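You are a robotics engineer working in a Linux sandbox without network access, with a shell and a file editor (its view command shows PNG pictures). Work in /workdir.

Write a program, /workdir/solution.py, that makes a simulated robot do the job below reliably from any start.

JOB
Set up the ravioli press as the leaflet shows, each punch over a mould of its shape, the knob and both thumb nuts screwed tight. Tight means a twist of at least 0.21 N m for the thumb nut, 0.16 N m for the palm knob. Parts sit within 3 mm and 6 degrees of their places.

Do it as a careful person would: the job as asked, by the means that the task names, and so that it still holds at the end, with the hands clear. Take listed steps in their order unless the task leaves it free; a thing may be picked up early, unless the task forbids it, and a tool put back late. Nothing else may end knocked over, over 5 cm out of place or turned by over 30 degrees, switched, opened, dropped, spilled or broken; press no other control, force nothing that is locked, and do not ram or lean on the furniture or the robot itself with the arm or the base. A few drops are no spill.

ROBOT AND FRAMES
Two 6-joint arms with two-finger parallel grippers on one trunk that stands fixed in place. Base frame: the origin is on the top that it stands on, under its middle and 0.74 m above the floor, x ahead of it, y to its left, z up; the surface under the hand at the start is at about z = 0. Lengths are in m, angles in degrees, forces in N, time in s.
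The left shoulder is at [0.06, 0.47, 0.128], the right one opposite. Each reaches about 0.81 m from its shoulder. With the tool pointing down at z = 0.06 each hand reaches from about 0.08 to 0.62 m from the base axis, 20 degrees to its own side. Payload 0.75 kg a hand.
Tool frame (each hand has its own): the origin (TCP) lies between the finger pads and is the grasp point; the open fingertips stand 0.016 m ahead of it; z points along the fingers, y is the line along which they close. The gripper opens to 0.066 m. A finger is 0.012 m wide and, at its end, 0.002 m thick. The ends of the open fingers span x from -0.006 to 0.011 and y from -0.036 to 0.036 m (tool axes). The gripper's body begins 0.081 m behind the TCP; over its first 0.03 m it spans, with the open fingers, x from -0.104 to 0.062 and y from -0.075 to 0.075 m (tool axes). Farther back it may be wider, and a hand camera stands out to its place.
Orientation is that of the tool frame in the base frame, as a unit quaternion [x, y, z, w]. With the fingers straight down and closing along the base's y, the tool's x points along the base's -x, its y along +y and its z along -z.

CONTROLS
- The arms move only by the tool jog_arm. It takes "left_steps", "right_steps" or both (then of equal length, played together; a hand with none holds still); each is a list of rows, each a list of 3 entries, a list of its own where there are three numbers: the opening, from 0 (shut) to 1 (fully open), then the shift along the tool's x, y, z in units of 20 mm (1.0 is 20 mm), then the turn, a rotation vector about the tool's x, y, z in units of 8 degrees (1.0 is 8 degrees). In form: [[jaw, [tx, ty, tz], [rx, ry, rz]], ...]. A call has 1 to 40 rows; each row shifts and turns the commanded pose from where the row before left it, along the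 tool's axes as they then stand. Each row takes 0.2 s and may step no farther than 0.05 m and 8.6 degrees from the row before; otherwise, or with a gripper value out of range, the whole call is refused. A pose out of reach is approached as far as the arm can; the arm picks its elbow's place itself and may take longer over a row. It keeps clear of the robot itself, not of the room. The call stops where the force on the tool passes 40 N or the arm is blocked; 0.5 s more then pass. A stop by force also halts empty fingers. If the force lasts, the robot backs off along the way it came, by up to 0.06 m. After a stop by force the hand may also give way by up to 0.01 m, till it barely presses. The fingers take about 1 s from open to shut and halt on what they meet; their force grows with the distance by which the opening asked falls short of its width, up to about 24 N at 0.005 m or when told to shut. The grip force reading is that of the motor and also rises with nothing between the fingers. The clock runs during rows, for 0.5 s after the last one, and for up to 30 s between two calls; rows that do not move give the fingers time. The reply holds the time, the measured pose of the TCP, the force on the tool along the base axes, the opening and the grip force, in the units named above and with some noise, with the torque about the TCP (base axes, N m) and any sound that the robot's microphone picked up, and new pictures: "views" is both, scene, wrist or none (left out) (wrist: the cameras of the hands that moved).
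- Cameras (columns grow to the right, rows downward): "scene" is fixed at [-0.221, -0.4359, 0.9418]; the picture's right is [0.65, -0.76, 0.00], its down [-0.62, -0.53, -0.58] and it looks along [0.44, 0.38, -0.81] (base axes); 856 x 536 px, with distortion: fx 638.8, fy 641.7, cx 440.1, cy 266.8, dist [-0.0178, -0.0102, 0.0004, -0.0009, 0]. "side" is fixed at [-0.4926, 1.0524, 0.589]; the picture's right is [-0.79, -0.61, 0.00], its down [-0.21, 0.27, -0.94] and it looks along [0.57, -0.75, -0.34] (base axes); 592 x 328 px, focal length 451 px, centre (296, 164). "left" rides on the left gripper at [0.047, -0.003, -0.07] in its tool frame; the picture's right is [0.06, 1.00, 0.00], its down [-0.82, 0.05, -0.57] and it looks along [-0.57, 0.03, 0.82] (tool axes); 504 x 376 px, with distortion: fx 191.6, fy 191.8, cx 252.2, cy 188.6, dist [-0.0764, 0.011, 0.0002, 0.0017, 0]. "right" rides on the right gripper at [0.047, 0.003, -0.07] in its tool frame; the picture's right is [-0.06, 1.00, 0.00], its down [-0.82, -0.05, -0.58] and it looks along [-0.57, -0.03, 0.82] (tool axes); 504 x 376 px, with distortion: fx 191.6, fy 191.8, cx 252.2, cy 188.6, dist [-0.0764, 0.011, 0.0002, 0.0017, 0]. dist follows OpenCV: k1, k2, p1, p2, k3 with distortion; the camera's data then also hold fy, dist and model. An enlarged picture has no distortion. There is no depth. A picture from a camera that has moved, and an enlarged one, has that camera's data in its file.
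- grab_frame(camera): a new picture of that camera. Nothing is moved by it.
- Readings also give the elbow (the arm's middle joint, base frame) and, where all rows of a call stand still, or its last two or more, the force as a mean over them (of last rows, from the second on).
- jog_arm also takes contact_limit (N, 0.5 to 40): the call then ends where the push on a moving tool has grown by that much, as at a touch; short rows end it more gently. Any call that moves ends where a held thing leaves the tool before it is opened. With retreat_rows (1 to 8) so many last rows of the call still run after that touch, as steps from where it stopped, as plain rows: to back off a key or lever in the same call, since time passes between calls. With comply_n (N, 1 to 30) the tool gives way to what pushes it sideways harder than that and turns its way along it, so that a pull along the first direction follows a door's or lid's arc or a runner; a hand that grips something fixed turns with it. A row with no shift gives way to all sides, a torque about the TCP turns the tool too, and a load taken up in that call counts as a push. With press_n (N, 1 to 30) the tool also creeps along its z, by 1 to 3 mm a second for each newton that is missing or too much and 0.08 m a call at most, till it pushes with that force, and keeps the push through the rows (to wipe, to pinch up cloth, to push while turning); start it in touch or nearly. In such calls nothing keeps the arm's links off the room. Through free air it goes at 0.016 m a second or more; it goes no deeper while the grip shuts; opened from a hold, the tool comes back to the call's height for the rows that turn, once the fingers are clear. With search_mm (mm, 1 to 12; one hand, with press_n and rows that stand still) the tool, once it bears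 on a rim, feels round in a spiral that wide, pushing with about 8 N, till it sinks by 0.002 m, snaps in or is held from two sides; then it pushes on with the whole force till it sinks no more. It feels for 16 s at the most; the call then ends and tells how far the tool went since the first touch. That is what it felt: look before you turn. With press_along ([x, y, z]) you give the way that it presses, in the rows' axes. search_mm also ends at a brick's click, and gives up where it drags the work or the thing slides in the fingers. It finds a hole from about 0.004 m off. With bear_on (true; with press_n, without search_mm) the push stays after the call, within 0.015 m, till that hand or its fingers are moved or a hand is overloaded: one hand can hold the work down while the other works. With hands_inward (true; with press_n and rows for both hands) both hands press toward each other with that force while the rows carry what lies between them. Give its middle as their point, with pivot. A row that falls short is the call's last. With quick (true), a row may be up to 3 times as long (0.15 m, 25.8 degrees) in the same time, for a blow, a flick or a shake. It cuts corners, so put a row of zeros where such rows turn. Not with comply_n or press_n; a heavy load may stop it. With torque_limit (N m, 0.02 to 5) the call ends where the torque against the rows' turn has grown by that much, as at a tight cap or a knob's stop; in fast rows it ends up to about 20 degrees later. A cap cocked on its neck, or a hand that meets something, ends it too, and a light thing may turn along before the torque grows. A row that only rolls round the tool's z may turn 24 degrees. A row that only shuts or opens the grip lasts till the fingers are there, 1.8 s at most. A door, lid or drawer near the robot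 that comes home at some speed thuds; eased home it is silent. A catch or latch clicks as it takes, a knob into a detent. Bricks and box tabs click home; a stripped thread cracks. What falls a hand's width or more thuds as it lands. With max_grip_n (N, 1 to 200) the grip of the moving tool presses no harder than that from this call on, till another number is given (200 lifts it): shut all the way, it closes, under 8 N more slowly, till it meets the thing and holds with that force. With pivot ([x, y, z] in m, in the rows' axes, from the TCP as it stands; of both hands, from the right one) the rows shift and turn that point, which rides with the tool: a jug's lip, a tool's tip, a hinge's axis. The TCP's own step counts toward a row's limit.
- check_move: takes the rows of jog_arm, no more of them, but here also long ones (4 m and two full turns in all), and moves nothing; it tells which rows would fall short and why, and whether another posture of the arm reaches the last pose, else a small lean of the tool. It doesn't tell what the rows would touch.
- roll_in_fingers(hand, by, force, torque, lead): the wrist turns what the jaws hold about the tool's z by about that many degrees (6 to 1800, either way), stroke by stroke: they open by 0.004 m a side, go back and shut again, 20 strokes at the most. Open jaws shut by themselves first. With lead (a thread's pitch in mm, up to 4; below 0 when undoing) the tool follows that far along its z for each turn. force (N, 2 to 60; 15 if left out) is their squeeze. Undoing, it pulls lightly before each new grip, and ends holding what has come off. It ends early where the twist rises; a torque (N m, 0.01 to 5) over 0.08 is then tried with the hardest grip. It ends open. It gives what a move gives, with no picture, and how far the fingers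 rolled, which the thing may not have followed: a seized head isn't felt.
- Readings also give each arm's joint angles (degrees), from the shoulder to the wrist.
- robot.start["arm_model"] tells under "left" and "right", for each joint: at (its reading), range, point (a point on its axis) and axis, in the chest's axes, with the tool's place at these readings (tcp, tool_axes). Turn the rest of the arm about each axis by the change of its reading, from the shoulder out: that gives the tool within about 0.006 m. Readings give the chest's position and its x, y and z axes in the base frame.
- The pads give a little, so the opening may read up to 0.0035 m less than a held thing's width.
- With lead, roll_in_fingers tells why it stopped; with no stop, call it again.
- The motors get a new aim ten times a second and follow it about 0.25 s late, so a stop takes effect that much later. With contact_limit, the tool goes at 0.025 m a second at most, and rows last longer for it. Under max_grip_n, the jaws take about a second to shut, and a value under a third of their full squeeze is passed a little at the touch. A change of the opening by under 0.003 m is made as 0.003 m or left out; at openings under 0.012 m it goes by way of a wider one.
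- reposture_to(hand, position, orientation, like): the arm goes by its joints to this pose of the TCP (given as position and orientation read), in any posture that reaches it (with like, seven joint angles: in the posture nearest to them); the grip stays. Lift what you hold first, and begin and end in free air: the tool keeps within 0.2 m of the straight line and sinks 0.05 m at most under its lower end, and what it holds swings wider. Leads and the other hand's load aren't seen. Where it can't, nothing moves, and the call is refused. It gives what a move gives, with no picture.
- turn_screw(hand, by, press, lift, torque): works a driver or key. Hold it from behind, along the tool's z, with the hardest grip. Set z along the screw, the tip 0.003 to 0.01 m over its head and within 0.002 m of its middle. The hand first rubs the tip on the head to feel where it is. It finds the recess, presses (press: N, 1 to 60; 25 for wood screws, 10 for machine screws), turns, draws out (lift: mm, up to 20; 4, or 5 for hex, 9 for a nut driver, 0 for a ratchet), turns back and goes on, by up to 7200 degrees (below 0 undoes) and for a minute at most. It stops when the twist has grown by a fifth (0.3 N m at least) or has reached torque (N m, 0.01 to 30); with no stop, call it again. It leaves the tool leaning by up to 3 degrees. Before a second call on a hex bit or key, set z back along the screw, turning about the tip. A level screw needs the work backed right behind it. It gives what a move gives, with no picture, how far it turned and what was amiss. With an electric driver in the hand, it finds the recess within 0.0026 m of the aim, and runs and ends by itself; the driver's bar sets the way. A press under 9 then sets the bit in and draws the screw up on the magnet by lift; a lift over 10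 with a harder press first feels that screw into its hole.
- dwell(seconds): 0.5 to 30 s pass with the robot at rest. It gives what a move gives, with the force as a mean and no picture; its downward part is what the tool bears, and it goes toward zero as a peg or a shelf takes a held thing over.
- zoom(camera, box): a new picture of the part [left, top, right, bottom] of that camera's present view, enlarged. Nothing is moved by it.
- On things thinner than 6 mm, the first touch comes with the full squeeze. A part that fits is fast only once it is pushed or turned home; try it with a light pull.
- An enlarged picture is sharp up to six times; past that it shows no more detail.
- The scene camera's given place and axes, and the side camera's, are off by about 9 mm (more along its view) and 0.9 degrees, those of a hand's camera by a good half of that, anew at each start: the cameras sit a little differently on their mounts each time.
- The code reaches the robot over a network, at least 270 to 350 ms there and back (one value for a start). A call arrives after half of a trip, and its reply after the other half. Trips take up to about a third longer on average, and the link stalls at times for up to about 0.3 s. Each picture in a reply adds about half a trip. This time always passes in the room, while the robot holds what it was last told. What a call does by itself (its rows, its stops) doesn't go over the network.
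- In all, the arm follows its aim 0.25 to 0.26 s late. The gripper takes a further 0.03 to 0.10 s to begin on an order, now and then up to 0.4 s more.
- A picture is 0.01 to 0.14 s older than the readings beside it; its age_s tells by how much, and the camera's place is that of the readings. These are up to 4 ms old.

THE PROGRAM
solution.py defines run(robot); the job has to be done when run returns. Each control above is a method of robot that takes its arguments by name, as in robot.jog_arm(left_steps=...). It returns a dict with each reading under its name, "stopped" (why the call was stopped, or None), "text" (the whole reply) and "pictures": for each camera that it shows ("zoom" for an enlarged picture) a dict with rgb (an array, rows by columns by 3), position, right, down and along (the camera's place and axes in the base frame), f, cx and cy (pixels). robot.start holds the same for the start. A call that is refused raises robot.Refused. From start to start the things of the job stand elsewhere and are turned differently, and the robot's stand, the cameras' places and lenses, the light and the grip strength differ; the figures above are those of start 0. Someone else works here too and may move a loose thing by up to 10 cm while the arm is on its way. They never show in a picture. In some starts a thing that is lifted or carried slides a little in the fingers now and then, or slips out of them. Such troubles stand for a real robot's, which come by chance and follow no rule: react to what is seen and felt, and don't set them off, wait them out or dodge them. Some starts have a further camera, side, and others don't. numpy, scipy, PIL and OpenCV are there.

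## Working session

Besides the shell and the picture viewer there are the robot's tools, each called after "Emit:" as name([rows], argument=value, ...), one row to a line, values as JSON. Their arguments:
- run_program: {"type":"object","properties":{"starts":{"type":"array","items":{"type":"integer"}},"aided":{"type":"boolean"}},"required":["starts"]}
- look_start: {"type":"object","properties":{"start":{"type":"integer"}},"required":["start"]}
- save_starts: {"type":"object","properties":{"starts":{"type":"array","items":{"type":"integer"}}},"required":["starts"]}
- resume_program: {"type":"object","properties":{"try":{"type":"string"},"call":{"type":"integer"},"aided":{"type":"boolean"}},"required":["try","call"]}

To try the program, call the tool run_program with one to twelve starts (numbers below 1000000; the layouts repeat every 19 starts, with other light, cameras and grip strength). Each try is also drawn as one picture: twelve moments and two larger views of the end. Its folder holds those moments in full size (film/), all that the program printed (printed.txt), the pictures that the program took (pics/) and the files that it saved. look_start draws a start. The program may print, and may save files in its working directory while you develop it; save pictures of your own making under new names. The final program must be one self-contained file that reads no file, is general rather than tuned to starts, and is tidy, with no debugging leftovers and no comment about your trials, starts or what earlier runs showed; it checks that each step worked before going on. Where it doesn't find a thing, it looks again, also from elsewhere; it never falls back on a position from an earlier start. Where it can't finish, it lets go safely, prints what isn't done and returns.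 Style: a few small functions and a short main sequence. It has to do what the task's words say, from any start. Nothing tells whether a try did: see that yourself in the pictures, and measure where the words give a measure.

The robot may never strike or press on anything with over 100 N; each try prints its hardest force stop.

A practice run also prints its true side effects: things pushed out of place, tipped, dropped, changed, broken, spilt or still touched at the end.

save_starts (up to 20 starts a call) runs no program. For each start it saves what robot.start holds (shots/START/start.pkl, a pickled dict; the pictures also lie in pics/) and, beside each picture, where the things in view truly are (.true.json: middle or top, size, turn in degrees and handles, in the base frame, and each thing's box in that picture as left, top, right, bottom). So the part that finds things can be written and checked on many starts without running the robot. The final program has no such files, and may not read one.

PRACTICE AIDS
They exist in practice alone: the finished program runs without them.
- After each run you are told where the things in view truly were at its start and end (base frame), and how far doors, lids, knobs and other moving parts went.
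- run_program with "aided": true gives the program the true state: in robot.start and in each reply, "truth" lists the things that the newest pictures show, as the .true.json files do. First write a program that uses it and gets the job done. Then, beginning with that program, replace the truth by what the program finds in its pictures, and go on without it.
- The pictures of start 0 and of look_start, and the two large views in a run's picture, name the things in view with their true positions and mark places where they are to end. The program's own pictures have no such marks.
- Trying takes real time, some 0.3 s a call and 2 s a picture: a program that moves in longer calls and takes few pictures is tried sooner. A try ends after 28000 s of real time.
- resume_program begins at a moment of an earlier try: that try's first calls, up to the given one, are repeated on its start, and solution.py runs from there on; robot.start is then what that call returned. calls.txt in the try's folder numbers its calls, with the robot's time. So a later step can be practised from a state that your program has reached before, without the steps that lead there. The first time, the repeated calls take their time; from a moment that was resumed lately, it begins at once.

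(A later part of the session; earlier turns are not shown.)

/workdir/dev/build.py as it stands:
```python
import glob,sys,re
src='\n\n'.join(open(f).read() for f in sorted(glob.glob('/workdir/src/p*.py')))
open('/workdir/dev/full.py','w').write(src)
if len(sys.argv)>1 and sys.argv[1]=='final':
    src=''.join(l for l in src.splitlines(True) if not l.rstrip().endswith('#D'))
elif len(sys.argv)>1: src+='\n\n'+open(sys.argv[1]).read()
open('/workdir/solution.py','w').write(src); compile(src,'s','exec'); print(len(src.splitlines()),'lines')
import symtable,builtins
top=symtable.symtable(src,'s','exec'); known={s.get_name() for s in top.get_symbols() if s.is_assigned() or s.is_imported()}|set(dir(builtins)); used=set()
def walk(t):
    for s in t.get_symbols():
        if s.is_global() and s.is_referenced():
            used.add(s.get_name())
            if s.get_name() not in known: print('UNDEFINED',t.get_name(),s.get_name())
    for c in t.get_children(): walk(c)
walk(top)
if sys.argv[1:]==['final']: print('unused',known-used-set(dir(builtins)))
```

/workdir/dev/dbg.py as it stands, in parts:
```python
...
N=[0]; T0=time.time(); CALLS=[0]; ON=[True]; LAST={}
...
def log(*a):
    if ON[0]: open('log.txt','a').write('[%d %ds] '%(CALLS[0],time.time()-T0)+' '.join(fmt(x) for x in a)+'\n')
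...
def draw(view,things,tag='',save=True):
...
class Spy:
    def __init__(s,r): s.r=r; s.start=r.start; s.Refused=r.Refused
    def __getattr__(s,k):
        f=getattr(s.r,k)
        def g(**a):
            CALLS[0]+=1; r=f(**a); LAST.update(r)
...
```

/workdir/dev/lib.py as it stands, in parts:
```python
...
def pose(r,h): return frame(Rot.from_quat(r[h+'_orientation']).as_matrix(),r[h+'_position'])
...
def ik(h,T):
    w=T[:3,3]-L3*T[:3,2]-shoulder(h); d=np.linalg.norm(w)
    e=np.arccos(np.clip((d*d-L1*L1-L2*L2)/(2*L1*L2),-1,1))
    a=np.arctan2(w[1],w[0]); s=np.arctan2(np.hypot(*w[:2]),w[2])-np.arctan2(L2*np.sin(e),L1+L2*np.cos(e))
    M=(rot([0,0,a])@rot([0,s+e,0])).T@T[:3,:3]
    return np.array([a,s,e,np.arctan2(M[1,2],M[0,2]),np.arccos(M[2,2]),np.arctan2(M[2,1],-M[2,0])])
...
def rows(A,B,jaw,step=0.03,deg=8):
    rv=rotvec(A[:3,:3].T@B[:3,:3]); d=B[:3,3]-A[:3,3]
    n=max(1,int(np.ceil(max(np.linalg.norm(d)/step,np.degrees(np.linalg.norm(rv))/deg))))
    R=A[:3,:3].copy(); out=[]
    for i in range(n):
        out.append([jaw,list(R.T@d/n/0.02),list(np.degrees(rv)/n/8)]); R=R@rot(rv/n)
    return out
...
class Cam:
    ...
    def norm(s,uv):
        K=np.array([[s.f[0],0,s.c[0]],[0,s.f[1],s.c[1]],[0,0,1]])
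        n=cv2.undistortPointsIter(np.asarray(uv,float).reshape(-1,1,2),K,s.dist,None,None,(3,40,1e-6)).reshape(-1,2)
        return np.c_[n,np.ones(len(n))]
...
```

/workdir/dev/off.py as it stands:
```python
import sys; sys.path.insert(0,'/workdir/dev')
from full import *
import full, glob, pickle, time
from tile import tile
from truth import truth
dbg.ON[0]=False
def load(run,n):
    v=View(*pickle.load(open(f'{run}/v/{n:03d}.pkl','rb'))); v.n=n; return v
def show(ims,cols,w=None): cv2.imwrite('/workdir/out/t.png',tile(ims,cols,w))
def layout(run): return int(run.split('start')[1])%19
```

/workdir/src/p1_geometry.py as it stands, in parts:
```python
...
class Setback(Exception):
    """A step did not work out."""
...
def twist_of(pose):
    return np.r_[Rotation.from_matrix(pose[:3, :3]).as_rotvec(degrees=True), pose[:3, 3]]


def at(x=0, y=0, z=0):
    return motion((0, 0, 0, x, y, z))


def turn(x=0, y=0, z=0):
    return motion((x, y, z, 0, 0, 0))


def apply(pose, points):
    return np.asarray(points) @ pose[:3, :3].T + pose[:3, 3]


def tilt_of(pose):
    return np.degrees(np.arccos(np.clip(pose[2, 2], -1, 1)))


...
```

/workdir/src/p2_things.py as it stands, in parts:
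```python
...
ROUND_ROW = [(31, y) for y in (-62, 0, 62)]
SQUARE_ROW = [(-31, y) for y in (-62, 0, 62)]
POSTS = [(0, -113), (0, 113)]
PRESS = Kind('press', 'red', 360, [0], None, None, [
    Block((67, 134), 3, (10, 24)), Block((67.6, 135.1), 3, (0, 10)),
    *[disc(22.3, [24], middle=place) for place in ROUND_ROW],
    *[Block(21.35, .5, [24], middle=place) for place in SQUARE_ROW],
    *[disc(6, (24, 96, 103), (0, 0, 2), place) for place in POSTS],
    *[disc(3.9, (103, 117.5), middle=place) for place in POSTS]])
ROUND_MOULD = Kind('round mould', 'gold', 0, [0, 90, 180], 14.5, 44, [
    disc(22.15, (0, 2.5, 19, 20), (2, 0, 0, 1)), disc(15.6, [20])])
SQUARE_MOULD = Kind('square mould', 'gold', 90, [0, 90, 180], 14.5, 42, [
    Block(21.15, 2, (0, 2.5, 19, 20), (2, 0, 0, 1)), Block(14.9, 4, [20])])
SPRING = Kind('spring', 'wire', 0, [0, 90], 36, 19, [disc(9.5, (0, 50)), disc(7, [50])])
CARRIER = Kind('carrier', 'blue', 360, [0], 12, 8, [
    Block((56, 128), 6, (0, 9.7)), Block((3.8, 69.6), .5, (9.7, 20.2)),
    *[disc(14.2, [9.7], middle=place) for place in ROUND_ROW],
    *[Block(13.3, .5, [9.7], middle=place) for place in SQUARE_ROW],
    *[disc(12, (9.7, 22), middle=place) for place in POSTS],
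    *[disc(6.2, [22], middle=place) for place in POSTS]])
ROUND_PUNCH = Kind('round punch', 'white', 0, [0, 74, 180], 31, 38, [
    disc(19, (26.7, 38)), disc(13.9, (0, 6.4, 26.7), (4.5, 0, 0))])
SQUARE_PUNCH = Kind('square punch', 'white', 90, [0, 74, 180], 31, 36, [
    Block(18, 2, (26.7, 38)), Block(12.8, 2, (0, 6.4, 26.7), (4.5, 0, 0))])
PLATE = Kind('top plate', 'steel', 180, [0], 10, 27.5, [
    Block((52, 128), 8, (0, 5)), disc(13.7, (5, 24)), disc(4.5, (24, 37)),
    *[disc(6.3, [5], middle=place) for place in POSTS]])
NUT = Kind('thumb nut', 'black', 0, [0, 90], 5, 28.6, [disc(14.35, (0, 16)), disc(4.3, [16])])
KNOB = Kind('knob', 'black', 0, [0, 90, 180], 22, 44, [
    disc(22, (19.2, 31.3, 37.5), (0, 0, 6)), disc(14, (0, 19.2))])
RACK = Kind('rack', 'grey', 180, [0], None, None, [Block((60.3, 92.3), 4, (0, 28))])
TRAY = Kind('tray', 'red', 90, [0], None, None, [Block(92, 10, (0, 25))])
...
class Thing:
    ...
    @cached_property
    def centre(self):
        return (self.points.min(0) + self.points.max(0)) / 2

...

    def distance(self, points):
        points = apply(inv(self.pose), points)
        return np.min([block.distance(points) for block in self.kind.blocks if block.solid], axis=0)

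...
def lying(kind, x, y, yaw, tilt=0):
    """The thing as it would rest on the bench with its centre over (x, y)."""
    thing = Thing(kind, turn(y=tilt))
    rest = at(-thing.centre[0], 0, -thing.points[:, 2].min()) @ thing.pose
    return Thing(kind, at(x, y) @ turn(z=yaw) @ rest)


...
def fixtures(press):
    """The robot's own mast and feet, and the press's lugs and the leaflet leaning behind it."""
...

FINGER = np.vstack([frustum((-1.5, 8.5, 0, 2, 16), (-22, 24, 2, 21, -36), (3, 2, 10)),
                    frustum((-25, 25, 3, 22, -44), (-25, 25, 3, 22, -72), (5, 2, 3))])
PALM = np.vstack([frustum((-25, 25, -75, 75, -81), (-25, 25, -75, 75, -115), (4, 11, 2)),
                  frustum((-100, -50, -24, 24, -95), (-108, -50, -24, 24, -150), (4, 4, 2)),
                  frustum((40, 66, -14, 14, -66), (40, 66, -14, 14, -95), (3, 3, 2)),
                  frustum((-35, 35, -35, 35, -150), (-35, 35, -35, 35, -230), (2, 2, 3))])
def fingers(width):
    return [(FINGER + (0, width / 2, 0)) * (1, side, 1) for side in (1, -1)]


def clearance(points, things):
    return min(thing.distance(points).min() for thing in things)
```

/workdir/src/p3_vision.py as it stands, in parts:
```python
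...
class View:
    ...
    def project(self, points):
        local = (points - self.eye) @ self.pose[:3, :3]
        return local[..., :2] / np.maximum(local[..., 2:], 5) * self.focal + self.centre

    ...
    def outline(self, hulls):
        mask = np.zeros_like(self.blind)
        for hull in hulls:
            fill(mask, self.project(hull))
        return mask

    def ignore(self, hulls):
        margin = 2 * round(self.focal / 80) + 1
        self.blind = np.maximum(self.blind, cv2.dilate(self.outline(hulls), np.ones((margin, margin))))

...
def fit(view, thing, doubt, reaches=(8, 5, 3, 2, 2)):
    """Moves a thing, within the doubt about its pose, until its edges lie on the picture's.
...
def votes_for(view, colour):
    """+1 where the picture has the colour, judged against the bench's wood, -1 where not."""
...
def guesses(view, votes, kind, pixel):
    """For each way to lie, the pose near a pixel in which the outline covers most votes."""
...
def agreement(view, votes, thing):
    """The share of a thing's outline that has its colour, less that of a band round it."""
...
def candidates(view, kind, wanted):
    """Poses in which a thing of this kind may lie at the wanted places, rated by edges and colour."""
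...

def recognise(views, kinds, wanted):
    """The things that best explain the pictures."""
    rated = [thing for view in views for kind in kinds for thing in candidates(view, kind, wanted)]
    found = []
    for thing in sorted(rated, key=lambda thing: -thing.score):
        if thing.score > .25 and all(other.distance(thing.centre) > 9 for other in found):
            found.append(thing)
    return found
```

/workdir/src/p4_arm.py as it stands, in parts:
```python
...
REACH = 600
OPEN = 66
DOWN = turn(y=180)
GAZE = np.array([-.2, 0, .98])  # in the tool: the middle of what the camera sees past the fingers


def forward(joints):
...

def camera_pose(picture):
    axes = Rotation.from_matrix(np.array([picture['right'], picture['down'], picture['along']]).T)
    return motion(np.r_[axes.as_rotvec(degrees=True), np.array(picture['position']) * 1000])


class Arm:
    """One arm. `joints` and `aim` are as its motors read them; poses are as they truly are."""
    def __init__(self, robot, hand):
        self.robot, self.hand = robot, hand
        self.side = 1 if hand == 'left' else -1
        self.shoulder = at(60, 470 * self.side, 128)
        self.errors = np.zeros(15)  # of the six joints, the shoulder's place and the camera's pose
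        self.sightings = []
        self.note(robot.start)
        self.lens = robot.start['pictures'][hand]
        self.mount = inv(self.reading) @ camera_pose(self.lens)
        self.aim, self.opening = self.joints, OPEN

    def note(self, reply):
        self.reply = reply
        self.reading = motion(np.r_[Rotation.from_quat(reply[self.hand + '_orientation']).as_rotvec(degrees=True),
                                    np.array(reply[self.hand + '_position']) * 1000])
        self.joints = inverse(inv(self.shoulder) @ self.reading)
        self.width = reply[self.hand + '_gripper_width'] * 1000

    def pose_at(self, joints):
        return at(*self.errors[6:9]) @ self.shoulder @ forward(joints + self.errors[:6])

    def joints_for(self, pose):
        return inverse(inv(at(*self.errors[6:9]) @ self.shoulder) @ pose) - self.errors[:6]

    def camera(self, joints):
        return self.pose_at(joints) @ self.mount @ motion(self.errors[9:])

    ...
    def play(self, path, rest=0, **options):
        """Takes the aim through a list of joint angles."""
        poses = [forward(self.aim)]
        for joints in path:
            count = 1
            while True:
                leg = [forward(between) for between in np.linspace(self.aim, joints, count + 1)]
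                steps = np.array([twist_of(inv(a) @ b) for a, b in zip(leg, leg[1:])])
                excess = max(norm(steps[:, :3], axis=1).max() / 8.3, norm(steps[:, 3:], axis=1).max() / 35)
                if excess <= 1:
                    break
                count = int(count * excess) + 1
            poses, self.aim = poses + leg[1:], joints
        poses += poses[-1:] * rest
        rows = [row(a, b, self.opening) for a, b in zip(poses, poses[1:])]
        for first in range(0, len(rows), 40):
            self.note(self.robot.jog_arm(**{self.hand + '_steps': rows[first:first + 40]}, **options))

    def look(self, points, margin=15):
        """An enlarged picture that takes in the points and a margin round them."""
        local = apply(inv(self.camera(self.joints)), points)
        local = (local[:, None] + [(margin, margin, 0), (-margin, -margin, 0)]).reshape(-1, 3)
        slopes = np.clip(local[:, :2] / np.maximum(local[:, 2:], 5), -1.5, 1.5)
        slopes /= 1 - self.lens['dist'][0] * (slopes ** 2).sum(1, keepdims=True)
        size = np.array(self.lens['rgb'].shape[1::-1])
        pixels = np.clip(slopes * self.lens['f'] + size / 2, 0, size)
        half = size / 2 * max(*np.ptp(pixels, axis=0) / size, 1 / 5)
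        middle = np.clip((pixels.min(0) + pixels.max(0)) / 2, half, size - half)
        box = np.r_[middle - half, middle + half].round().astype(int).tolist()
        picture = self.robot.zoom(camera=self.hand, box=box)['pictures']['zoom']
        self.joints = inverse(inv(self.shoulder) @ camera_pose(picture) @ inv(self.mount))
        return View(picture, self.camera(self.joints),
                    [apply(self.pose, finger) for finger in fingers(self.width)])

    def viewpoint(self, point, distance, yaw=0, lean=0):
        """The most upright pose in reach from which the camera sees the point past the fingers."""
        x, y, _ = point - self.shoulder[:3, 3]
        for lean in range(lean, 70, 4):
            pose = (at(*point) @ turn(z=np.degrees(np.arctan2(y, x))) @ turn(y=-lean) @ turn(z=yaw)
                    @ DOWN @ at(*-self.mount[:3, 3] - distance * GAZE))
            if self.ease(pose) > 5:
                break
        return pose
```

```bash
cd /workdir/dev
python - <<'E'
from lib import *
np.set_printoptions(precision=2,linewidth=250)
L=pickle.load(open('../runs/008_start0/log.pkl','rb'))
for j in range(5):
    D=[(np.degrees(ik('right',T)),np.degrees(ik('right',pose(r,'right')))) for t,T,r in L if t==j]
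    c=np.array([d[0][j] for d in D]); m=np.array([d[1][j] for d in D])
    print(j,'cmd',' '.join('%d'%round(x*100) for x in c-c[-1])); print('  got',' '.join('%d'%round(x*100) for x in m-c[-1]))
E
```

```text
0 cmd 5 10 15 20 25 30 35 40 45 50 45 40 35 30 25 20 15 10 5 0 -5 -10 -15 -20 -25 -30 -35 -40 -45 -50 -45 -40 -35 -30 -25 -20 -15 -10 -5 0
  got -10 8 11 13 14 18 27 24 34 40 41 36 39 33 29 24 22 18 12 2 5 0 -3 -9 -19 -26 -31 -33 -34 -34 -33 -34 -31 -33 -25 -19 -20 -22 -9 -8
1 cmd 20 40 60 80 100 120 140 160 180 200 180 160 140 120 100 80 60 40 20 0 -20 -40 -60 -80 -100 -120 -140 -160 -180 -200 -180 -160 -140 -120 -100 -80 -60 -40 -20 0
  got 125 123 124 129 161 183 200 215 220 266 269 255 264 257 263 262 269 253 267 269 269 241 246 182 168 150 107 110 89 78 73 74 63 71 74 73 65 76 69 89
2 cmd 15 30 45 60 75 90 105 120 105 90 75 60 45 30 15 0 -15 -30 -45 -60 -75 -90 -105 -120 -105 -90 -75 -60 -45 -30 -15 0
  got 29 70 56 59 61 86 129 157 156 145 104 87 64 54 68 10 27 -21 -30 -6 -32 -102 -73 -87 -21 -31 -46 -48 -39 -35 4 48
3 cmd 10 20 30 40 50 60 70 80 70 60 50 40 30 20 10 0 -10 -20 -30 -40 -50 -60 -70 -80 -70 -60 -50 -40 -30 -20 -10 0
  got 1 7 34 29 53 54 76 105 77 62 69 47 24 7 0 -19 -22 -39 -39 -45 -55 -74 -84 -81 -82 -66 -64 -48 -36 -29 -38 -3
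4 cmd 10 20 30 40 50 60 70 80 70 60 50 40 30 20 10 0 -10 -20 -30 -40 -50 -60 -70 -80 -70 -60 -50 -40 -30 -20 -10 0
  got 57 52 22 64 69 66 141 136 118 61 90 44 48 4 17 5 -26 -27 -43 -31 -32 -32 -108 -72 -73 -51 -28 -5 -24 -5 -5 15
```

```bash
cd /workdir && python - <<'E'
f='src/p3_vision.py'; s=open(f).read()
s=s[:s.index('def recognise')]+'''def recognise(views, kinds, wanted):
    """The things that best explain the pictures."""
    rated = [(thing, view) for view in views for kind in kinds for thing in candidates(view, kind, wanted)]
    found = []
    for thing, view in sorted(rated, key=lambda pair: -pair[0].score):
        explained = view.outline([hull for other in found for hull in other.hulls])
        if thing.score > .3 and explained[view.outline(thing.hulls) > 0].mean() < .4:
            found.append(thing)
    return found
'''
open(f,'w').write(s)
f='src/p4_arm.py'; s=open(f).read()
s=s.replace("DOWN = turn(y=180)\n","DOWN = turn(y=180)\nPINCH = np.array([3, 0, 12])  # in the tool: where the fingertips hold a thing\nSAG = (-.5, -3)  # how far the shoulder's aim must lead it on the way down and on the way up\n")
s=s.replace("        self.aim, self.opening = self.joints, OPEN\n","""        self.aim, self.opening = self.joints, OPEN
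        self.lead, self.sag = np.zeros(6), list(SAG)
        self.load = None  # the thing in the hand, posed in the tool's frame
""")
s=s.replace("""        for first in range(0, len(rows), 40):
            self.note(self.robot.jog_arm(**{self.hand + '_steps': rows[first:first + 40]}, **options))
""","""        for first in range(0, len(rows), 40):
            self.note(self.robot.jog_arm(**{self.hand + '_steps': rows[first:first + 40]}, **options))
            if self.reply['stopped']:
                self.aim = self.joints
                raise Setback(self.reply['stopped'])

    def grip(self, width):
        self.opening = min(width, OPEN)
        self.play([], rest=2)

    def follow(self, poses):
        \"\"\"Goes through poses, leading the shoulder as its weight and friction require.\"\"\"
        self.lead, self.sag = np.zeros(6), list(SAG)
        path, shoulder = [], self.joints[1]
        for joints in map(self.joints_for, poses):
            self.rising, shoulder = int(joints[1] < shoulder), joints[1]
            joints[1] += SAG[self.rising]
            path.append(joints)
        self.play(path + wiggle(path[-1]), rest=1)

    def nudge(self, pose, point=PINCH):
        \"\"\"A short move. The shoulder sticks, so the tool tips a little about a point if that spares it.\"\"\"
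        joints, pivot = self.joints_for(pose), at(*apply(pose, point)) @ turn(z=self.joints[0])
        tipped = self.joints_for(pivot @ turn(y=-1) @ inv(pivot) @ pose) - joints
        short = self.joints[1] - joints[1]
        if abs(short) < abs(tipped[1]):
            aim = joints + tipped * short / tipped[1] + self.lead
            aim[1] = self.aim[1]
        else:
            aim, self.rising = joints + self.lead, int(short > 0)
            aim[1] = joints[1] + self.sag[self.rising]
        self.play([aim] + wiggle(aim), rest=1)

    def settle(self, pose, tolerance, point=PINCH):
        \"\"\"In free air, nudges the tool until a point of it is where the pose puts it.\"\"\"
        for attempt in range(10):
            self.lead += (self.aim - self.joints - self.lead) * .7
            self.sag[self.rising] = self.aim[1] - self.joints[1]
            miss = apply(self.pose, point) - apply(pose, point)
            dbg.log('   settle', attempt, miss, twist_of(self.pose @ inv(pose))[:3], self.aim - self.joints, self.rising)  #D
            if norm(miss * (1, 1, .5)) < tolerance and norm(twist_of(inv(pose) @ self.pose)[:3] * (1, 1, 3)) < 1.5:
                return
            self.nudge(pose, point)
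""")
s=s.replace("def camera_pose(",'''def wiggle(joints):
    """A slight roll to and fro, which lets the joints creep up to their aim."""
    return [joints + (0, 0, 0, 0, 0, 1.2), joints]


def camera_pose(''')
open(f,'w').write(s)
f='src/p2_things.py'; s=open(f).read()
for a,b in (("14.5, 44","18, 44"),("14.5, 42","18, 42"),("36, 19","40, 19"),("[0], 12, 8","[0], 16, 8"),("31, 38","33.5, 38"),("31, 36","33.5, 36"),("[0], 10, 27.5","[0], 13, 27.5"),("90], 5, 28.6","90], 8, 28.6"),("180], 22, 44","180], 25, 44")):
    assert a in s; s=s.replace(a,b)
s=s[:s.index('def clearance')]+'''def hand_points(width):
    return np.vstack([*fingers(min(width, OPEN)), PALM])


def gaps(points, things):
    """How far each point is from the bench and from the nearest of the things (up to 40)."""
    low, high = points.min(0) - 40, points.max(0) + 40
    return np.min([np.minimum(points[:, 2], 40)] + [
        thing.distance(points) for thing in things
        if (thing.bounds[0] < high).all() and (thing.bounds[1] > low).all()], axis=0)
'''
s=s.replace('''    def centre(self):
        return (self.points.min(0) + self.points.max(0)) / 2''','''    def bounds(self):
        return np.array([self.points.min(0), self.points.max(0)])

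    @cached_property
    def centre(self):
        return self.bounds.mean(0)''').replace("FINGER = np","OPEN = 66\nFINGER = np")
s=s.replace("    def distance(self, points):\n        points = apply(inv","    def moved(self, by):\n        return Thing(self.kind, by @ self.pose, self.score)\n\n    def distance(self, points):\n        points = apply(inv")
open(f,'w').write(s)
f='src/p4_arm.py'; s=open(f).read().replace("OPEN = 66\n",""); open(f,'w').write(s)
E
cat > src/p5_bench.py <<'E'
# ---------------------------------------------------------------- getting to know the bench

SEARCH_ORDER = [[TRAY], [CARRIER], [PLATE], [ROUND_MOULD, SQUARE_MOULD], [ROUND_PUNCH, SQUARE_PUNCH],
                [RACK], [NUT, KNOB, SPRING]]


class Bench:
    """The two arms and what is known of the things round them."""

    def __init__(self, robot):
        self.arms = [Arm(robot, 'left'), Arm(robot, 'right')]
        self.press = None
        self.fixed, self.fitted, self.loose = [], [], []

    def others(self, *but):
        return [thing for thing in self.fixed + self.fitted + self.loose if thing not in but]

    def holds(self, point):
        return (abs(apply(inv(self.press.pose), point)[:2] - (-60, 10)) < (400, 570)).all()

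    def travel(self, arm, pose):
        """Takes a hand up, across and down to a pose, no higher than it must go."""
        for other in self.arms:
            if other is not arm and other.pose[1, 3] * other.side < 440:
                self.park(other)
        points = np.vstack([hand_points(arm.width), *([arm.load.points] if arm.load else [])])
        for height in range(60, 340, 20):
            ends = [at(z=max(0, height - end[2, 3])) @ end for end in (arm.pose, pose)]
            way = [arm.pose_at(joints) for joints in np.linspace(*map(arm.joints_for, ends), 24)]
            if all(gaps(apply(step, points), self.others()).min() > 18 for step in way):
                break
        dbg.log(' travel', arm.hand, height, pose[:3, 3], arm.joints_for(pose))  #D
        arm.follow(upright_line(arm.pose, height)[1:] + upright_line(pose, height)[::-1])

    def park(self, arm):
        self.travel(arm, at(300, 500 * arm.side, 280) @ DOWN)

    def view(self, point, distance, margin, yaw=0):
        """A picture of what lies round a point, taken by the nearer hand."""
        arm = self.arms[int(point[1] < 0)]
        self.travel(arm, arm.viewpoint(point, distance, yaw))
        return arm.look([point], margin)


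def upright_line(pose, height):
    rise = max(0, height - pose[2, 3])
    return [at(z=z) @ pose for z in np.linspace(0, rise, int(np.ceil(rise / 20)) + 1)]


def calibrate(arms, press):
    """Fits both arms' errors and the press's place to all sightings of the press."""
    doubt = np.repeat([1.5, 3, 4, .5, 4], 3)
    marks = [(x, y, 24) for x, y in ROUND_ROW + SQUARE_ROW] + [(x, y, 60) for x, y in POSTS]

    def misfit(values):
        misses = [values[3:]]
        for arm, errors in zip(arms, values[3:].reshape(2, -1)):
            arm.errors = errors * doubt
            for joints, sighting in arm.sightings:
                due = apply(inv(arm.camera(joints)) @ at(*values[:2]) @ turn(z=values[2]), marks)
                seen = apply(sighting, marks)
                miss = 700 * (due / due[:, 2:] - seen / seen[:, 2:])[:, :2].ravel()
                misses.append(miss / (1 + miss @ miss / 3) ** .25)
        return np.concatenate(misses)

    start = np.r_[twist_of(press.pose)[[3, 4, 2]], arms[0].errors / doubt, arms[1].errors / doubt]
    values = least_squares(misfit, start, method='lm', ftol=1e-4).x
    misfit(values)
    dbg.log('cal', values[:3], misfit(values)[30:].reshape(-1, 16).std(1))  #D
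    return Thing(PRESS, at(*values[:2]) @ turn(z=values[2]))


def sight_press(view, expected):
    """The press as a picture shows it."""
    votes = votes_for(view, 'red')
    _, _, stats, centres = cv2.connectedComponentsWithStats((votes > 0).astype(np.uint8))
    starts = [guess for blob in np.argsort(-stats[1:, cv2.CC_STAT_AREA])[:2] + 1
              if stats[blob, cv2.CC_STAT_AREA] > 1500 for guess in guesses(view, votes, PRESS, centres[blob])]
    return max((fit(view, start, (4, 4, 4, 20, 20, 20), (14, 12, 10, 8, 6, 4, 3, 2, 2))
                for start in [expected, *starts]), key=lambda press: press.score)


def find_press(bench):
    """Finds the press; seeing it from many sides also tells where the hands truly are."""
    press = Thing(PRESS, at(350))
    for arm in bench.arms:
        for distance, yaw, lean in [(400, 50, 0), (290, 15, 0), (280, -120, 0), (280, -50, 10), (280, 120, 0),
                                    (260, 55, 22), (400, 40, 36), (340, 70, 8), (300, -90, 16), (320, 30, 20)]:
            bench.travel(arm, arm.viewpoint(apply(press.pose, (0, 10 * arm.side, 24)), distance, yaw * arm.side, lean))
            view = arm.look(press.points, 15 if arm.sightings else 110)
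            seen = sight_press(view, press)
            dbg.draw(view, [seen], 'cal')  #D
            if seen.score > .68:
                arm.sightings.append((arm.joints, inv(view.pose) @ seen.pose))
                press = calibrate(bench.arms, press)
            if len(arm.sightings) == 7:
                break
        if len(arm.sightings) < 4:
            raise Setback('the base of the press was not found')
    bench.press, bench.fixed = press, [press, *fixtures(press)]


def identify(bench, views, wanted):
    """The loose things that the pictures show at the wanted places."""
    found, known = [], bench.others()
    for kinds in SEARCH_ORDER:
        for view in views:
            view.ignore([hull for thing in known for hull in thing.hulls])
        new = recognise(views, kinds, wanted)
        found, known = found + new, [thing for thing in new if thing.score > .45]
    for view in views: dbg.draw(view, found, 'survey')  #D
    dbg.log('found', *[f'{t.kind.name} {t.centre.round()} t{tilt_of(t.pose):.0f} {t.score:.2f};' for t in found])  #D
    return found


def survey(bench, shift=0):
    """Looks over the whole bench and notes what lies on it."""
    stations = [(90, 140), (130, 290), (280, 420), (270, 140), (440, 150), (450, 420), (590, 360)]
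    views = []
    for side, (x, y) in product((-1, 1), stations):
        point = np.array([x + shift, (y - shift) * side, 0])
        heading = np.degrees(np.arctan2(point[1] - 470 * side, point[0] - 60))
        views.append(bench.view(point, 350, 170, -heading))
    bench.loose = []
    bench.loose = identify(bench, views, bench.holds)
E
cat > src/p6_handling.py <<'E'
# ---------------------------------------------------------------- picking and placing

# grip: the tool's pose in the part's frame; part and goal: where the part is and is to be.
Plan = namedtuple('Plan', 'cost arm grip part goal')


def twins(thing):
    """All poses in which a thing looks as it does now."""
    return [Thing(thing.kind, thing.pose @ turn(z=yaw), thing.score)
            for yaw in range(0, 360, thing.kind.symmetry or 15)]


def grips(kind, leans):
    yaws = {'carrier': (90, 270), 'top plate': range(0, 180, 15)}.get(kind.name, [0, 180][:1 + (leans[-1] > 45)])
    return [at(z=kind.pinch) @ turn(z=yaw) @ turn(y=lean) @ DOWN @ at(*-PINCH) for yaw in yaws for lean in leans]


def easiest(arm, grip, things, obstacles, spread, rise):
    """Of several poses of a part, the one where a grip has most room and least strain, and its cost."""
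    rated = []
    for thing in things:
        pose = thing.pose @ grip
        ease = min(arm.ease(pose), arm.ease(at(z=rise) @ pose)) if pose[2, 2] < -.45 else -1
        if ease > 0:
            rated.append((((180 - tilt_of(pose)) / 14) ** 2 + max(0, 1 - ease / 14) ** 2 * 3
                          + (arm.joints_for(pose)[5] / 120) ** 2, thing))
    best, points = (np.inf, None), apply(grip, hand_points(things[0].kind.width + spread))
    for cost, thing in sorted(rated, key=lambda pair: pair[0]):
        if cost < best[0]:
            room = np.min([gaps(apply(at(z=z) @ thing.pose, points), obstacles) for z in (0, 15, 30)], axis=0)
            room[-len(PALM):] -= 6
            cost += (np.maximum(0, 1 - room / 8) ** 2).sum()
            if room.min() > 0 and cost < best[0]:
                best = cost, thing
    return best


def plan(bench, part, goals, rise, arms):
    """The best way for one hand to take a part to one of the goals, coming in from `rise` above."""
    leans = range(-36, 37, 4) if tilt_of(part.pose) < 30 else range(-150, 151, 10)
    best = Plan(np.inf, None, None, None, None)
    for grip, arm in product(sorted(grips(part.kind, leans), key=lambda grip: grip[2, 2]), arms):
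        placing, goal = easiest(arm, grip, goals, bench.others(part), 6, rise)
        if placing < best.cost:
            picking, twin = easiest(arm, grip, twins(part), bench.others(part), 16, 25)
            if placing + picking < best.cost:
                best = Plan(placing + picking, arm, grip, twin, goal)
    return best


def free_spot(bench, part):
    """The roomiest place that both hands reach from straight above."""
    spots = np.mgrid[150:281:10, -70:71:10, 10:11].reshape(3, -1).T
    room = np.min([thing.distance(spots) for thing in bench.others(part)], axis=0)
    return spots[np.argmax(np.minimum(room, 75) - norm(spots - (230, 0, 10), axis=1) / 20)][:2]


def measure(bench, arm, part):
    """Takes a close look at a loose part; None if it no longer lies there like that."""
    view = arm.look(part.points, 30)
    view.ignore([hull for thing in bench.others(part) if thing.score > .45 or thing in bench.fixed for hull in thing.hulls])
    votes = votes_for(view, part.kind.colour)
    kind = part.kind._replace(tilts=[min(part.kind.tilts, key=lambda tilt: abs(tilt - tilt_of(part.pose)))])
    fits = [fit(view, Thing(part.kind, start.pose), (2, 2, 6, 8, 8, 1), (12, 8, 5, 3, 2, 2))
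            for start in [part, *guesses(view, votes, kind, view.project(part.centre))]]
    for thing in fits:
        thing.score *= agreement(view, votes, thing)
    seen = max(fits, key=lambda thing: thing.score)
    dbg.draw(view, [seen], 'measure'); dbg.log('  measure', seen.score, seen.centre - part.centre, tilt_of(seen.pose))  #D
    return seen if seen.score > .3 else None


def nearest_twin(thing, pose):
    """The same thing, with its frame turned about its axis to lie as near to a pose as its shape allows."""
    between = inv(thing.pose) @ pose
    yaw = np.degrees(np.arctan2(between[1, 0] - between[0, 1], between[0, 0] + between[1, 1]))
    step = thing.kind.symmetry
    return Thing(thing.kind, thing.pose @ turn(z=round(yaw / step) * step if step else yaw), thing.score)


def pick(bench, part, way):
    arm = way.arm
    arm.opening = OPEN
    bench.travel(arm, at(z=35) @ way.part.pose @ way.grip)
    seen = measure(bench, arm, part)
    if not seen or norm(seen.centre - part.centre) > 10:
        raise Setback('it was not where it had been')
    seen = nearest_twin(seen, way.part.pose)
    pose = seen.pose @ way.grip
    arm.opening = min(OPEN, part.kind.width + 16)
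    arm.settle(at(z=seen.bounds[1, 2] - apply(pose, PINCH)[2] + 12) @ pose, 2)
    arm.settle(at(z=4) @ pose, 2)
    arm.settle(pose, .8)
    arm.grip(0)
    dbg.log('  grip', arm.width, twist_of(inv(pose) @ arm.pose))  #D
    bench.loose.remove(part)
    arm.load = seen.moved(inv(arm.pose))
    arm.load = arm.load.moved(at(y=-arm.load.centre[1]))
    if not -4.5 < arm.width - part.kind.width < 2:
        raise Setback('the fingers did not close on it squarely')
    arm.follow([at(z=z) @ pose for z in (8, 16, 28, 40)])


def check_load(arm):
    """Measures how the part sits in the fingers."""
    expected = arm.load.moved(arm.pose)
    view = arm.look(expected.points, 25)
    seen = fit(view, expected, (3, 3, 3, 3, 3, 2), (10, 7, 5, 3, 2, 2))
    dbg.draw(view, [seen], 'load'); dbg.log('  load', seen.score, twist_of(inv(arm.load.pose) @ inv(arm.pose) @ seen.pose), arm.width)  #D
    if seen.score > .4:
        arm.load = seen.moved(inv(arm.pose))


def let_go(bench, arm):
    part = arm.load.moved(arm.pose)
    arm.grip(part.kind.width + 7)
    arm.load = None
    arm.follow([at(z=z) @ arm.pose for z in (8, 16)])
    arm.opening = OPEN
    arm.follow([at(z=25) @ arm.pose])
    return part


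def lower(bench, arm, goal, depth):
    """Brings the held part to the goal; the last `depth` of the way it slides in a hole or on a post."""
    bench.travel(arm, at(z=depth + 20) @ goal.pose @ inv(arm.load.pose))
    for attempt in range(8):
        check_load(arm)
        goal = nearest_twin(goal, arm.pose @ arm.load.pose)
        aside = turn(z=137 * attempt)[:2, 0] * .6 * max(0, attempt - 1) ** .5
        pose, foot = at(*aside) @ goal.pose @ inv(arm.load.pose), arm.load.pose[:3, 3]
        arm.settle(at(z=depth + 9) @ pose, 2, foot)
        arm.settle(at(z=depth + 3) @ pose, .6 if depth else 1.5, foot)
        for z in [*np.arange(depth - 6, 0, -12), -2]:
            arm.nudge(at(z=z) @ pose, foot)
            left = apply(arm.pose, foot)[2] - goal.pose[2, 3]
            dbg.log('  lower', z, twist_of(inv(goal.pose) @ arm.pose @ arm.load.pose), arm.reply[arm.hand + '_ft_force'])  #D
            if left > z + 4.5:
                break
        else:
            return
        arm.follow([at(z=depth + 15) @ pose])
    raise Setback('it did not go in')


def carry(bench, kind, seat, depth):
    """Finds a part and takes it to its seat, by way of the bench's middle if it must be gripped anew."""
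    part = max((thing for thing in bench.loose if thing.kind is kind), key=lambda thing: thing.score)
    for _ in range(4):
        way = plan(bench, part, twins(seat), depth + 12, bench.arms) if tilt_of(part.pose) < 30 else Plan(np.inf, *[None] * 4)
        dbg.log('plan', kind.name, part.centre, way.cost, way.arm and (way.arm.hand, 180 - tilt_of(way.grip)))  #D
        if way.cost < 16 or _ and way.arm:
            pick(bench, part, way)
            lower(bench, way.arm, way.goal, depth)
            return way.arm
        x, y = free_spot(bench, part)
        for tilt in kind.tilts:
            way = plan(bench, part, [lying(kind, x, y, yaw, tilt) for yaw in range(0, 360, 30)], 20, bench.arms)
            if way.arm:
                break
        else:
            raise Setback('no hand can get at it')
        dbg.log('relay', x, y, tilt, way.cost, way.arm.hand, 180 - tilt_of(way.grip))  #D
        pick(bench, part, way)
        lower(bench, way.arm, way.goal, 0)
        part = let_go(bench, way.arm)
        bench.loose.append(part)
E
cat > src/p7_job.py <<'E'
# ---------------------------------------------------------------- the job

# In the leaflet's order: the part, its places, the height of its seat, and how far it slides in.
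STEPS = [(ROUND_MOULD, ROUND_ROW, 12, 12),
         (SQUARE_MOULD, SQUARE_ROW, 12, 12),
         (SPRING, POSTS, 24, 94),
         (CARRIER, [(0, 0)], 74, 44),
         (ROUND_PUNCH, ROUND_ROW, 57, 27),
         (SQUARE_PUNCH, SQUARE_ROW, 57, 27),
         (PLATE, [(0, 0)], 96, 22)]


def run(robot):
    robot = dbg.Spy(robot)  #D
    bench = Bench(robot)
    if not dbg.resume(bench, globals()):
        find_press(bench)
        survey(bench)
    for kind, place, height, depth in [(k, p, h, d) for k, ps, h, d in STEPS for p in ps][len(bench.fitted):]:
        dbg.save(bench)
        seat = Thing(kind, bench.press.pose @ at(*place, height))
        arm = carry(bench, kind, seat, depth)
        let_go(bench, arm)
        view = arm.look(seat.points, 25)
        seen = fit(view, seat, (4, 4, 4, 2, 2, 4), (10, 7, 5, 3, 2, 2))
        dbg.draw(view, [seen], 'seat'); dbg.log('SEAT', kind.name, seen.score, twist_of(inv(seat.pose) @ seen.pose))
        bench.fitted.append(seat)
E
cat >> dev/dbg.py <<'E'
def save(bench):
    clock=LAST.get('clock'); pk=lambda L:[(t.kind.name,t.pose,t.score) for t in L]
    os.makedirs('s',exist_ok=True)
    pickle.dump(dict(run=os.getcwd(),clock=clock,calls=CALLS[0],n=N[0],press=bench.press.pose,loose=pk(bench.loose),fitted=pk(bench.fitted),
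        arms=[{k:(v if k!='load' else v and pk([v])) for k,v in a.__dict__.items() if k not in('robot','reply')} for a in bench.arms]),open('s/%d.pkl'%CALLS[0],'wb'))
    log('SAVED',CALLS[0],clock,len(bench.fitted))
def restore(bench,G,f):
    d=pickle.load(open(f,'rb')); K={k.name:k for k in G.values() if isinstance(k,G['Kind'])}; un=lambda L:[G['Thing'](K[n],p,s) for n,p,s in L]
    bench.press=G['Thing'](K['press'],d['press']); bench.fixed=[bench.press,*G['fixtures'](bench.press)]; bench.loose=un(d['loose']); bench.fitted=un(d['fitted'])
    for a,x in zip(bench.arms,d['arms']):
        a.__dict__.update(x); a.load=a.load and un(a.load)[0]
    CALLS[0]=d['calls']; N[0]=d['n']
def resume(bench,G):
    if bench.arms[0].robot.start.get('clock',1)==0: return False
    restore(bench,G,open('/workdir/dev/resume.txt').read().strip()); return True
E
python - <<'E'
f='/workdir/dev/dbg.py'; s=open(f).read()
s=s.replace("    def __init__(s,r): s.r=r; s.start=r.start; s.Refused=r.Refused\n","""    def __init__(s,r):
        s.r=r; s.start=r.start; s.Refused=r.Refused; cv2.setNumThreads(1)
        if s.start.get('clock',1)!=0: s.start={**pickle.load(open('/workdir/shots/0/start.pkl','rb')),'clock':1}
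""")
open(f,'w').write(s)
E
python dev/build.py
```

```text
902 lines
```

Emit:
run_program(starts=[69])

```text
start 69: the program crashed; ended at 553 s after 310 calls; force stops 0; side effects: press square mould is still touched; picture: runs/013_start69/film.png
truly, at the start (base frame, m): round mould middle [0.238, -0.005, 0.01], turned 130.0 degrees; round punch middle [0.416, -0.153, 0.019], turned -131.0 degrees; round mould middle [0.158, -0.04, 0.01], turned -175.0 degrees; round punch middle [0.489, -0.014, 0.019], turned 179.0 degrees; round mould middle [0.132, -0.252, 0.01], turned 102.0 degrees; round punch middle [0.606, -0.289, 0.019], turned 127.0 degrees; square mould middle [0.206, -0.168, 0.01], turned 176.0 degrees; square punch middle [0.317, -0.162, 0.019], turned -46.0 degrees; square mould middle [0.279, -0.296, 0.01], turned 93.0 degrees; square punch middle [0.184, -0.405, 0.019], turned -88.0 degrees; square mould middle [0.559, -0.364, 0.01], turned -78.0 degrees; square punch middle [0.282, -0.371, 0.019], turned -24.0 degrees; punch carrier middle [0.163, 0.295, 0.011], turned 1.0 degrees; top plate middle [0.532, 0.318, 0.019], turned -171.0 degrees; coil spring middle [0.193, 0.186, 0.025], turned 158.0 degrees; coil spring middle [0.286, 0.16, 0.025], turned 123.0 degrees
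truly, at the end (base frame, m): round mould middle [0.411, 0.0, 0.022], turned 114.0 degrees; round punch middle [0.416, -0.153, 0.019], turned -131.0 degrees; round mould middle [0.411, -0.062, 0.022], turned 123.0 degrees; round punch middle [0.489, -0.014, 0.019], turned 179.0 degrees; round mould middle [0.41, 0.062, 0.022], turned 102.0 degrees; round punch middle [0.606, -0.289, 0.019], turned 127.0 degrees; square mould middle [0.348, -0.001, 0.022], turned 180.0 degrees; square punch middle [0.317, -0.162, 0.019], turned -46.0 degrees; square mould middle [0.349, -0.062, 0.022], turned 180.0 degrees; square punch middle [0.184, -0.405, 0.019], turned -88.0 degrees; square mould middle [0.349, 0.057, 0.039], turned -1.0 degrees; square punch middle [0.282, -0.371, 0.019], turned -24.0 degrees; punch carrier middle [0.163, 0.295, 0.011], turned 1.0 degrees; top plate middle [0.532, 0.318, 0.019], turned -171.0 degrees; coil spring middle [0.193, 0.186, 0.025], turned 158.0 degrees; coil spring middle [0.286, 0.16, 0.025], turned 123.0 degrees
Traceback (most recent call last):
  File "solution.py", line 897, in run
    arm = carry(bench, kind, seat, depth)
  File "solution.py", line 860, in carry
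    lower(bench, way.arm, way.goal, depth)
    ~~~~~^^^^^^^^^^^^^^^^^^^^^^^^^^^^^^^^^
  File "solution.py", line 849, in lower
    raise Setback('it did not go in')
<run_path>.Setback: it did not go in
```

```bash
cd /workdir; d=$(ls -d runs/*_start69 | tail -1); sed -n '/found/,$p' $d/log.txt | cut -c1-200 | tr -s ' ' | head -75
```

```text
[58 82s] found tray [ 313. -559. 13.] t3 0.78; carrier [160. 290. 13.] t0 0.79; top plate [527. 313. 18.] t1 0.84; square mould [ 275. -299. 10.] t1 0.86; square mould [ 203. -171. 10.] t0 0.8
[58 82s] SAVED 58 117.00 0
[58 83s] plan round mould [154.45 -47.74 9.82] 6.83 ('right', np.float64(0.0))
[58 83s] travel left 60 [300. 500. 280.] [ 6.89 -10.23 90.56 1.81 98.3 7.4 ]
[59 89s] travel right 60 [155.36 -44.79 64.81] [76.37 32.5 81.86 3.31 64.45 -0.27]
[61 92s] measure 0.83 [-0.74 5.55 0.59] 0.17
[61 92s] settle 0 [ 3.51 -11.62 19.19] [-1.01 0.02 -0.5 ] [ 0.18 -0.15 -0.82 0.79 -0.27 -0.65] 0
[62 93s] settle 1 [ 1.94 -1.26 0.56] [ 0.14 -0.4 -0.38] [ 0.24 0.17 -0.98 0.96 0.12 -0.91] 0
[63 94s] settle 2 [ 0.33 0.56 -1.36] [ 0.23 -0.32 0.11] [ 0.11 -0.19 -0.55 1.12 -0.14 -0.9 ] 0
[63 94s] settle 0 [0.33 0.56 8.7 ] [ 0.23 -0.32 0.11] [ 0.11 -0.19 -0.55 1.12 -0.14 -0.9 ] 0
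[64 94s] settle 1 [0.45 1.45 2.45] [ 0.07 -0.29 -0.02] [ 0.01 -0.14 -0.13 1.4 -0.5 -1.16] 0
[64 94s] settle 0 [0.45 1.45 6.45] [ 0.07 -0.29 -0.02] [ 0.01 -0.14 -0.13 1.4 -0.5 -1.16] 0
[65 95s] settle 1 [0.38 2.67 1.11] [ 1.04 -0.33 0.54] [-0.06 -0.24 0.23 1.48 -0.38 -0.72] 0
[66 96s] settle 2 [-0.45 0.94 -0.98] [0.68 0.12 0.13] [ 0.01 -0.4 0.17 1.14 -0.2 -0.52] 0
[67 96s] settle 3 [-0.06 -0.21 -1.01] [ 0.34 -0.02 0.05] [ 0.02 -0.41 -0.05 1.17 0.02 -0.51] 0
[68 98s] grip 42.90 [-0.07 -0.33 -0.05 0.32 0.09 0.99]
[69 99s] travel right 120 [409.23 -64.8 73.01] [48.46 51.33 48.09 2.78 78.85 32.2 ]
[71 103s] load 0.92 [ 0.16 0.07 -0.28 -0.31 -1.02 0.56] 42.50
[71 103s] settle 0 [ 2. -1.37 15.29] [-0.35 -0.63 0. ] [-0.19 -0.51 0.74 0.89 -0.62 -0.72] 0
[72 104s] settle 1 [ 0.07 -0.17 -0.73] [ 0.38 -0.55 -0.06] [-0.18 -0.65 0.62 0.79 -0.53 -0.65] 0
[72 104s] settle 0 [ 0.07 -0.17 5.27] [ 0.38 -0.55 -0.06] [-0.18 -0.65 0.62 0.79 -0.53 -0.65] 0
[73 105s] settle 1 [ 0.5 -0.01 0.83] [ 0.65 -0.73 0.11] [-0.19 -0.67 0.82 0.89 -0.7 -0.56] 0
[74 106s] settle 2 [ 0.7 -0.35 0.11] [ 0.75 -0.6 -0.22] [-0.08 -0.69 0.81 0.81 -0.66 -0.69] 0
[75 107s] settle 3 [ 0.44 -1.37 -0.65] [ 0.52 -0.63 -0.11] [-0.03 -0.65 0.6 0.95 -0.6 -0.72] 0
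[76 108s] settle 4 [-0.75 -0.85 -2.72] [ 0.83 -0.33 0.27] [ 0.07 -0.64 0.11 0.6 -0.19 -0.23] 0
[77 110s] settle 5 [-0.15 -1.7 -2.72] [ 0.42 -0.66 -0.43] [ 0.05 -0.67 -0.21 0.91 -0.04 -0.84] 0
[78 111s] settle 6 [-1.52 -1.54 -2.15] [ 0.47 -0.28 0.24] [ 0.07 -0.65 -0.52 0.74 -0.08 -0.4 ] 0
[79 112s] settle 7 [0.03 0.13 1.4 ] [ 0.75 -0.6 -0.01] [ 0.08 -0.6 -0.19 0.72 -0.33 -0.47] 0
[80 114s] settle 8 [ 0.02 -0.1 2.03] [ 0.11 -0.25 -0.17] [ 0.03 -0.26 -0.49 0.86 -0.13 -0.72] 0
[81 115s] settle 9 [0.61 1.08 2.16] [ 0.46 -0.3 0.06] [ 0.05 -0.27 0.03 0.74 -0.43 -0.56] 0
[83 118s] lower 6 [ 0.56 -1.1 0.03 2.06 1.36 9.92] [3.1, 3.7, 8.7]
[84 119s] lower -2 [ 0.45 -0.98 0.02 2.01 1.3 9.84] [-14.8, -16.8, 8.3]
[86 122s] load 0.95 [-0.02 -1.9 -0.23 0.41 -0.02 0.2 ] 42.50
[86 122s] settle 0 [ 0.87 -2.96 8.89] [-0.09 -2.39 -0. ] [-0.07 -2.44 -0.49 0.76 -0.12 -0.46] 1
[87 123s] settle 1 [-0.72 0.74 1.6 ] [ 0.01 -0.32 0.18] [-0.26 -0.23 -0.52 0.77 0.04 -0.39] 0
[87 123s] settle 0 [-0.72 0.74 7.6 ] [ 0.01 -0.32 0.18] [-0.26 -0.23 -0.52 0.77 0.04 -0.39] 0
[88 125s] settle 1 [1.7 0.76 3.1 ] [ 0.52 -0.58 -0.34] [-0.19 -0.27 0.18 0.84 -0.39 -0.7 ] 0
[89 126s] settle 2 [ 0.98 0.24 -0.7 ] [ 0.52 -0.57 0.04] [-0.18 -0.26 -0.18 0.89 0.13 -0.55] 0
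[90 128s] settle 3 [-0.9 -1.12 -1.51] [0.08 0.06 0.14] [-0.14 -0.48 -0.03 0.76 -0.38 -0.36] 0
[91 129s] settle 4 [-0.46 -1.38 -1.52] [ 0.1 -0.06 -0.42] [-0.08 -0.4 -0.51 0.77 -0.08 -0.76] 0
[92 131s] settle 5 [ 0.76 -0.22 0.46] [ 0.24 -0.26 0.13] [-0.04 -0.49 -0.12 0.81 -0.33 -0.48] 0
[93 132s] settle 6 [ 1.01 -0.19 0.46] [ 0.26 -0.38 -0.1 ] [-0.01 -0.44 -0.2 0.92 -0.17 -0.6 ] 0
[94 134s] settle 7 [0.89 0.28 0.53] [ 0.37 -0.37 -0.32] [ 0.02 -0.42 -0.12 0.91 -0.11 -0.86] 0
[95 135s] settle 8 [0.19 0.01 0.54] [ 0.34 -0.13 0.24] [ 0.07 -0.45 0.02 0.77 -0.3 -0.45] 0
[96 136s] lower 6 [ 0.51 -0.66 0.46 0.6 0.27 7.09] [4.1, 3.8, 3.2]
[97 138s] lower -2 [ 0.2 -0.2 -0.45 0.53 0.03 1.38] [-10.7, -12.3, 0.0]
[101 142s] SEAT round mould 0.86 [-0.09 -0.02 -0.06 0.61 0.33 1.34]
[101 142s] SAVED 101 201.60 1
[101 142s] plan round mould [234.68 -8.06 9.63] 7.21 ('right', np.float64(4.000000000000028))
[101 142s] travel right 140 [235.1 -5.84 64.8 ] [68.55 40.92 68.06 2.79 65.87 -7.92]
[103 146s] measure 0.82 [0.3 0.72 1.04] 0.10
[103 146s] settle 0 [ 2.29 0.01 25.04] [-0.27 -1.35 -0.18] [-0.08 -0.09 0.31 0.86 -0.18 -0.53] 0
[104 147s] settle 1 [ 0.4 -1.8 -1.68] [-0.45 -0.27 -0. ] [-0.12 -0.15 -0.01 1.07 -0.16 -0.61] 0
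[105 148s] settle 2 [-0.43 -1.51 -1.6 ] [-0.44 -0.11 0. ] [-0.2 -0.17 -0.23 1.23 -0.12 -0.75] 0
[105 148s] settle 0 [-0.43 -1.51 8.44] [-0.44 -0.11 0. ] [-0.2 -0.17 -0.23 1.23 -0.12 -0.75] 0
[106 148s] settle 1 [0.92 1.5 2.4 ] [ 0.39 0. -0.02] [-0.09 -0.06 0.08 1.04 -0.15 -0.58] 0
[107 149s] settle 2 [1.75 0.32 0.75] [ 0.31 -0.22 -0.75] [ 0. -0.04 0.11 1.24 -0.08 -1.31] 0
[108 150s] settle 3 [ 0.52 0.37 -0.47] [0.22 0.02 0.25] [ 0.06 -0.17 0.21 1.05 -0.11 -0.7 ] 0
[108 150s] settle 0 [0.52 0.37 3.53] [0.22 0.02 0.25] [ 0.06 -0.17 0.21 1.05 -0.11 -0.7 ] 0
[109 151s] settle 1 [-0.56 -0.51 0.31] [0.32 0.11 0.2 ] [ 0.12 -0.18 0.28 0.78 -0.43 -0.35] 0
[110 152s] grip 43.30 [ 0.05 -0.25 -0.19 0.7 0.13 -0.21]
[111 154s] travel right 60 [407.58 -2.2 74.35] [52.41 61.44 29.24 3.35 83.67 -9.03]
[113 157s] load 0.94 [ 0.24 0.01 -0.01 -0.07 -1. 0.76] 43.30
[113 157s] settle 0 [ 1.42 -2.06 10.09] [-0.68 -0.09 0. ] [-0.16 -0.88 0.41 0.75 -0.49 -0.48] 0
[114 158s] settle 1 [ 1.64 -1.51 -1.65] [-0.55 -0.07 0.03] [-0.04 -1.08 0.37 0.91 -0.39 -0.26] 0
[115 159s] settle 2 [ 0.62 -0.75 -0.1 ] [-0.41 0.14 -0.14] [-0.02 -1.08 0.33 0.94 -0.39 -0.39] 0
[115 159s] settle 0 [ 0.62 -0.75 5.9 ] [-0.41 0.14 -0.14] [-0.02 -1.08 0.33 0.94 -0.39 -0.39] 0
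[116 161s] settle 1 [1.16 0.38 0.37] [-0.19 0.01 -0.08] [-0. -1.26 0.74 1.04 -0.49 -0.44] 0
[117 162s] settle 2 [ 0.26 -0.21 -0.75] [-0.15 0.17 -0.15] [ 0.03 -1.01 -0.01 0.97 0.13 -0.52] 0
[118 163s] lower 6 [0.22 0.01 0.09 0.56 0.11 6.39] [7.2, 9.8, 0.9]
[119 165s] lower -2 [ 0.33 -0.3 0.15 0.88 0.11 1.43] [13.0, 16.2, 8.8]
[123 168s] SEAT round mould 0.80 [-0.34 0.05 -0.15 0.21 0.55 1.43]
[123 168s] SAVED 123 239.30 2
[123 169s] plan round mould [ 128.54 -254.62 9.79] 10.88 ('right', np.float64(16.0))
[123 169s] travel right 60 [ 128.48 -255.13 65.14] [ 74.71 -14.37 138.51 -2.87 38.83 17.31]
```

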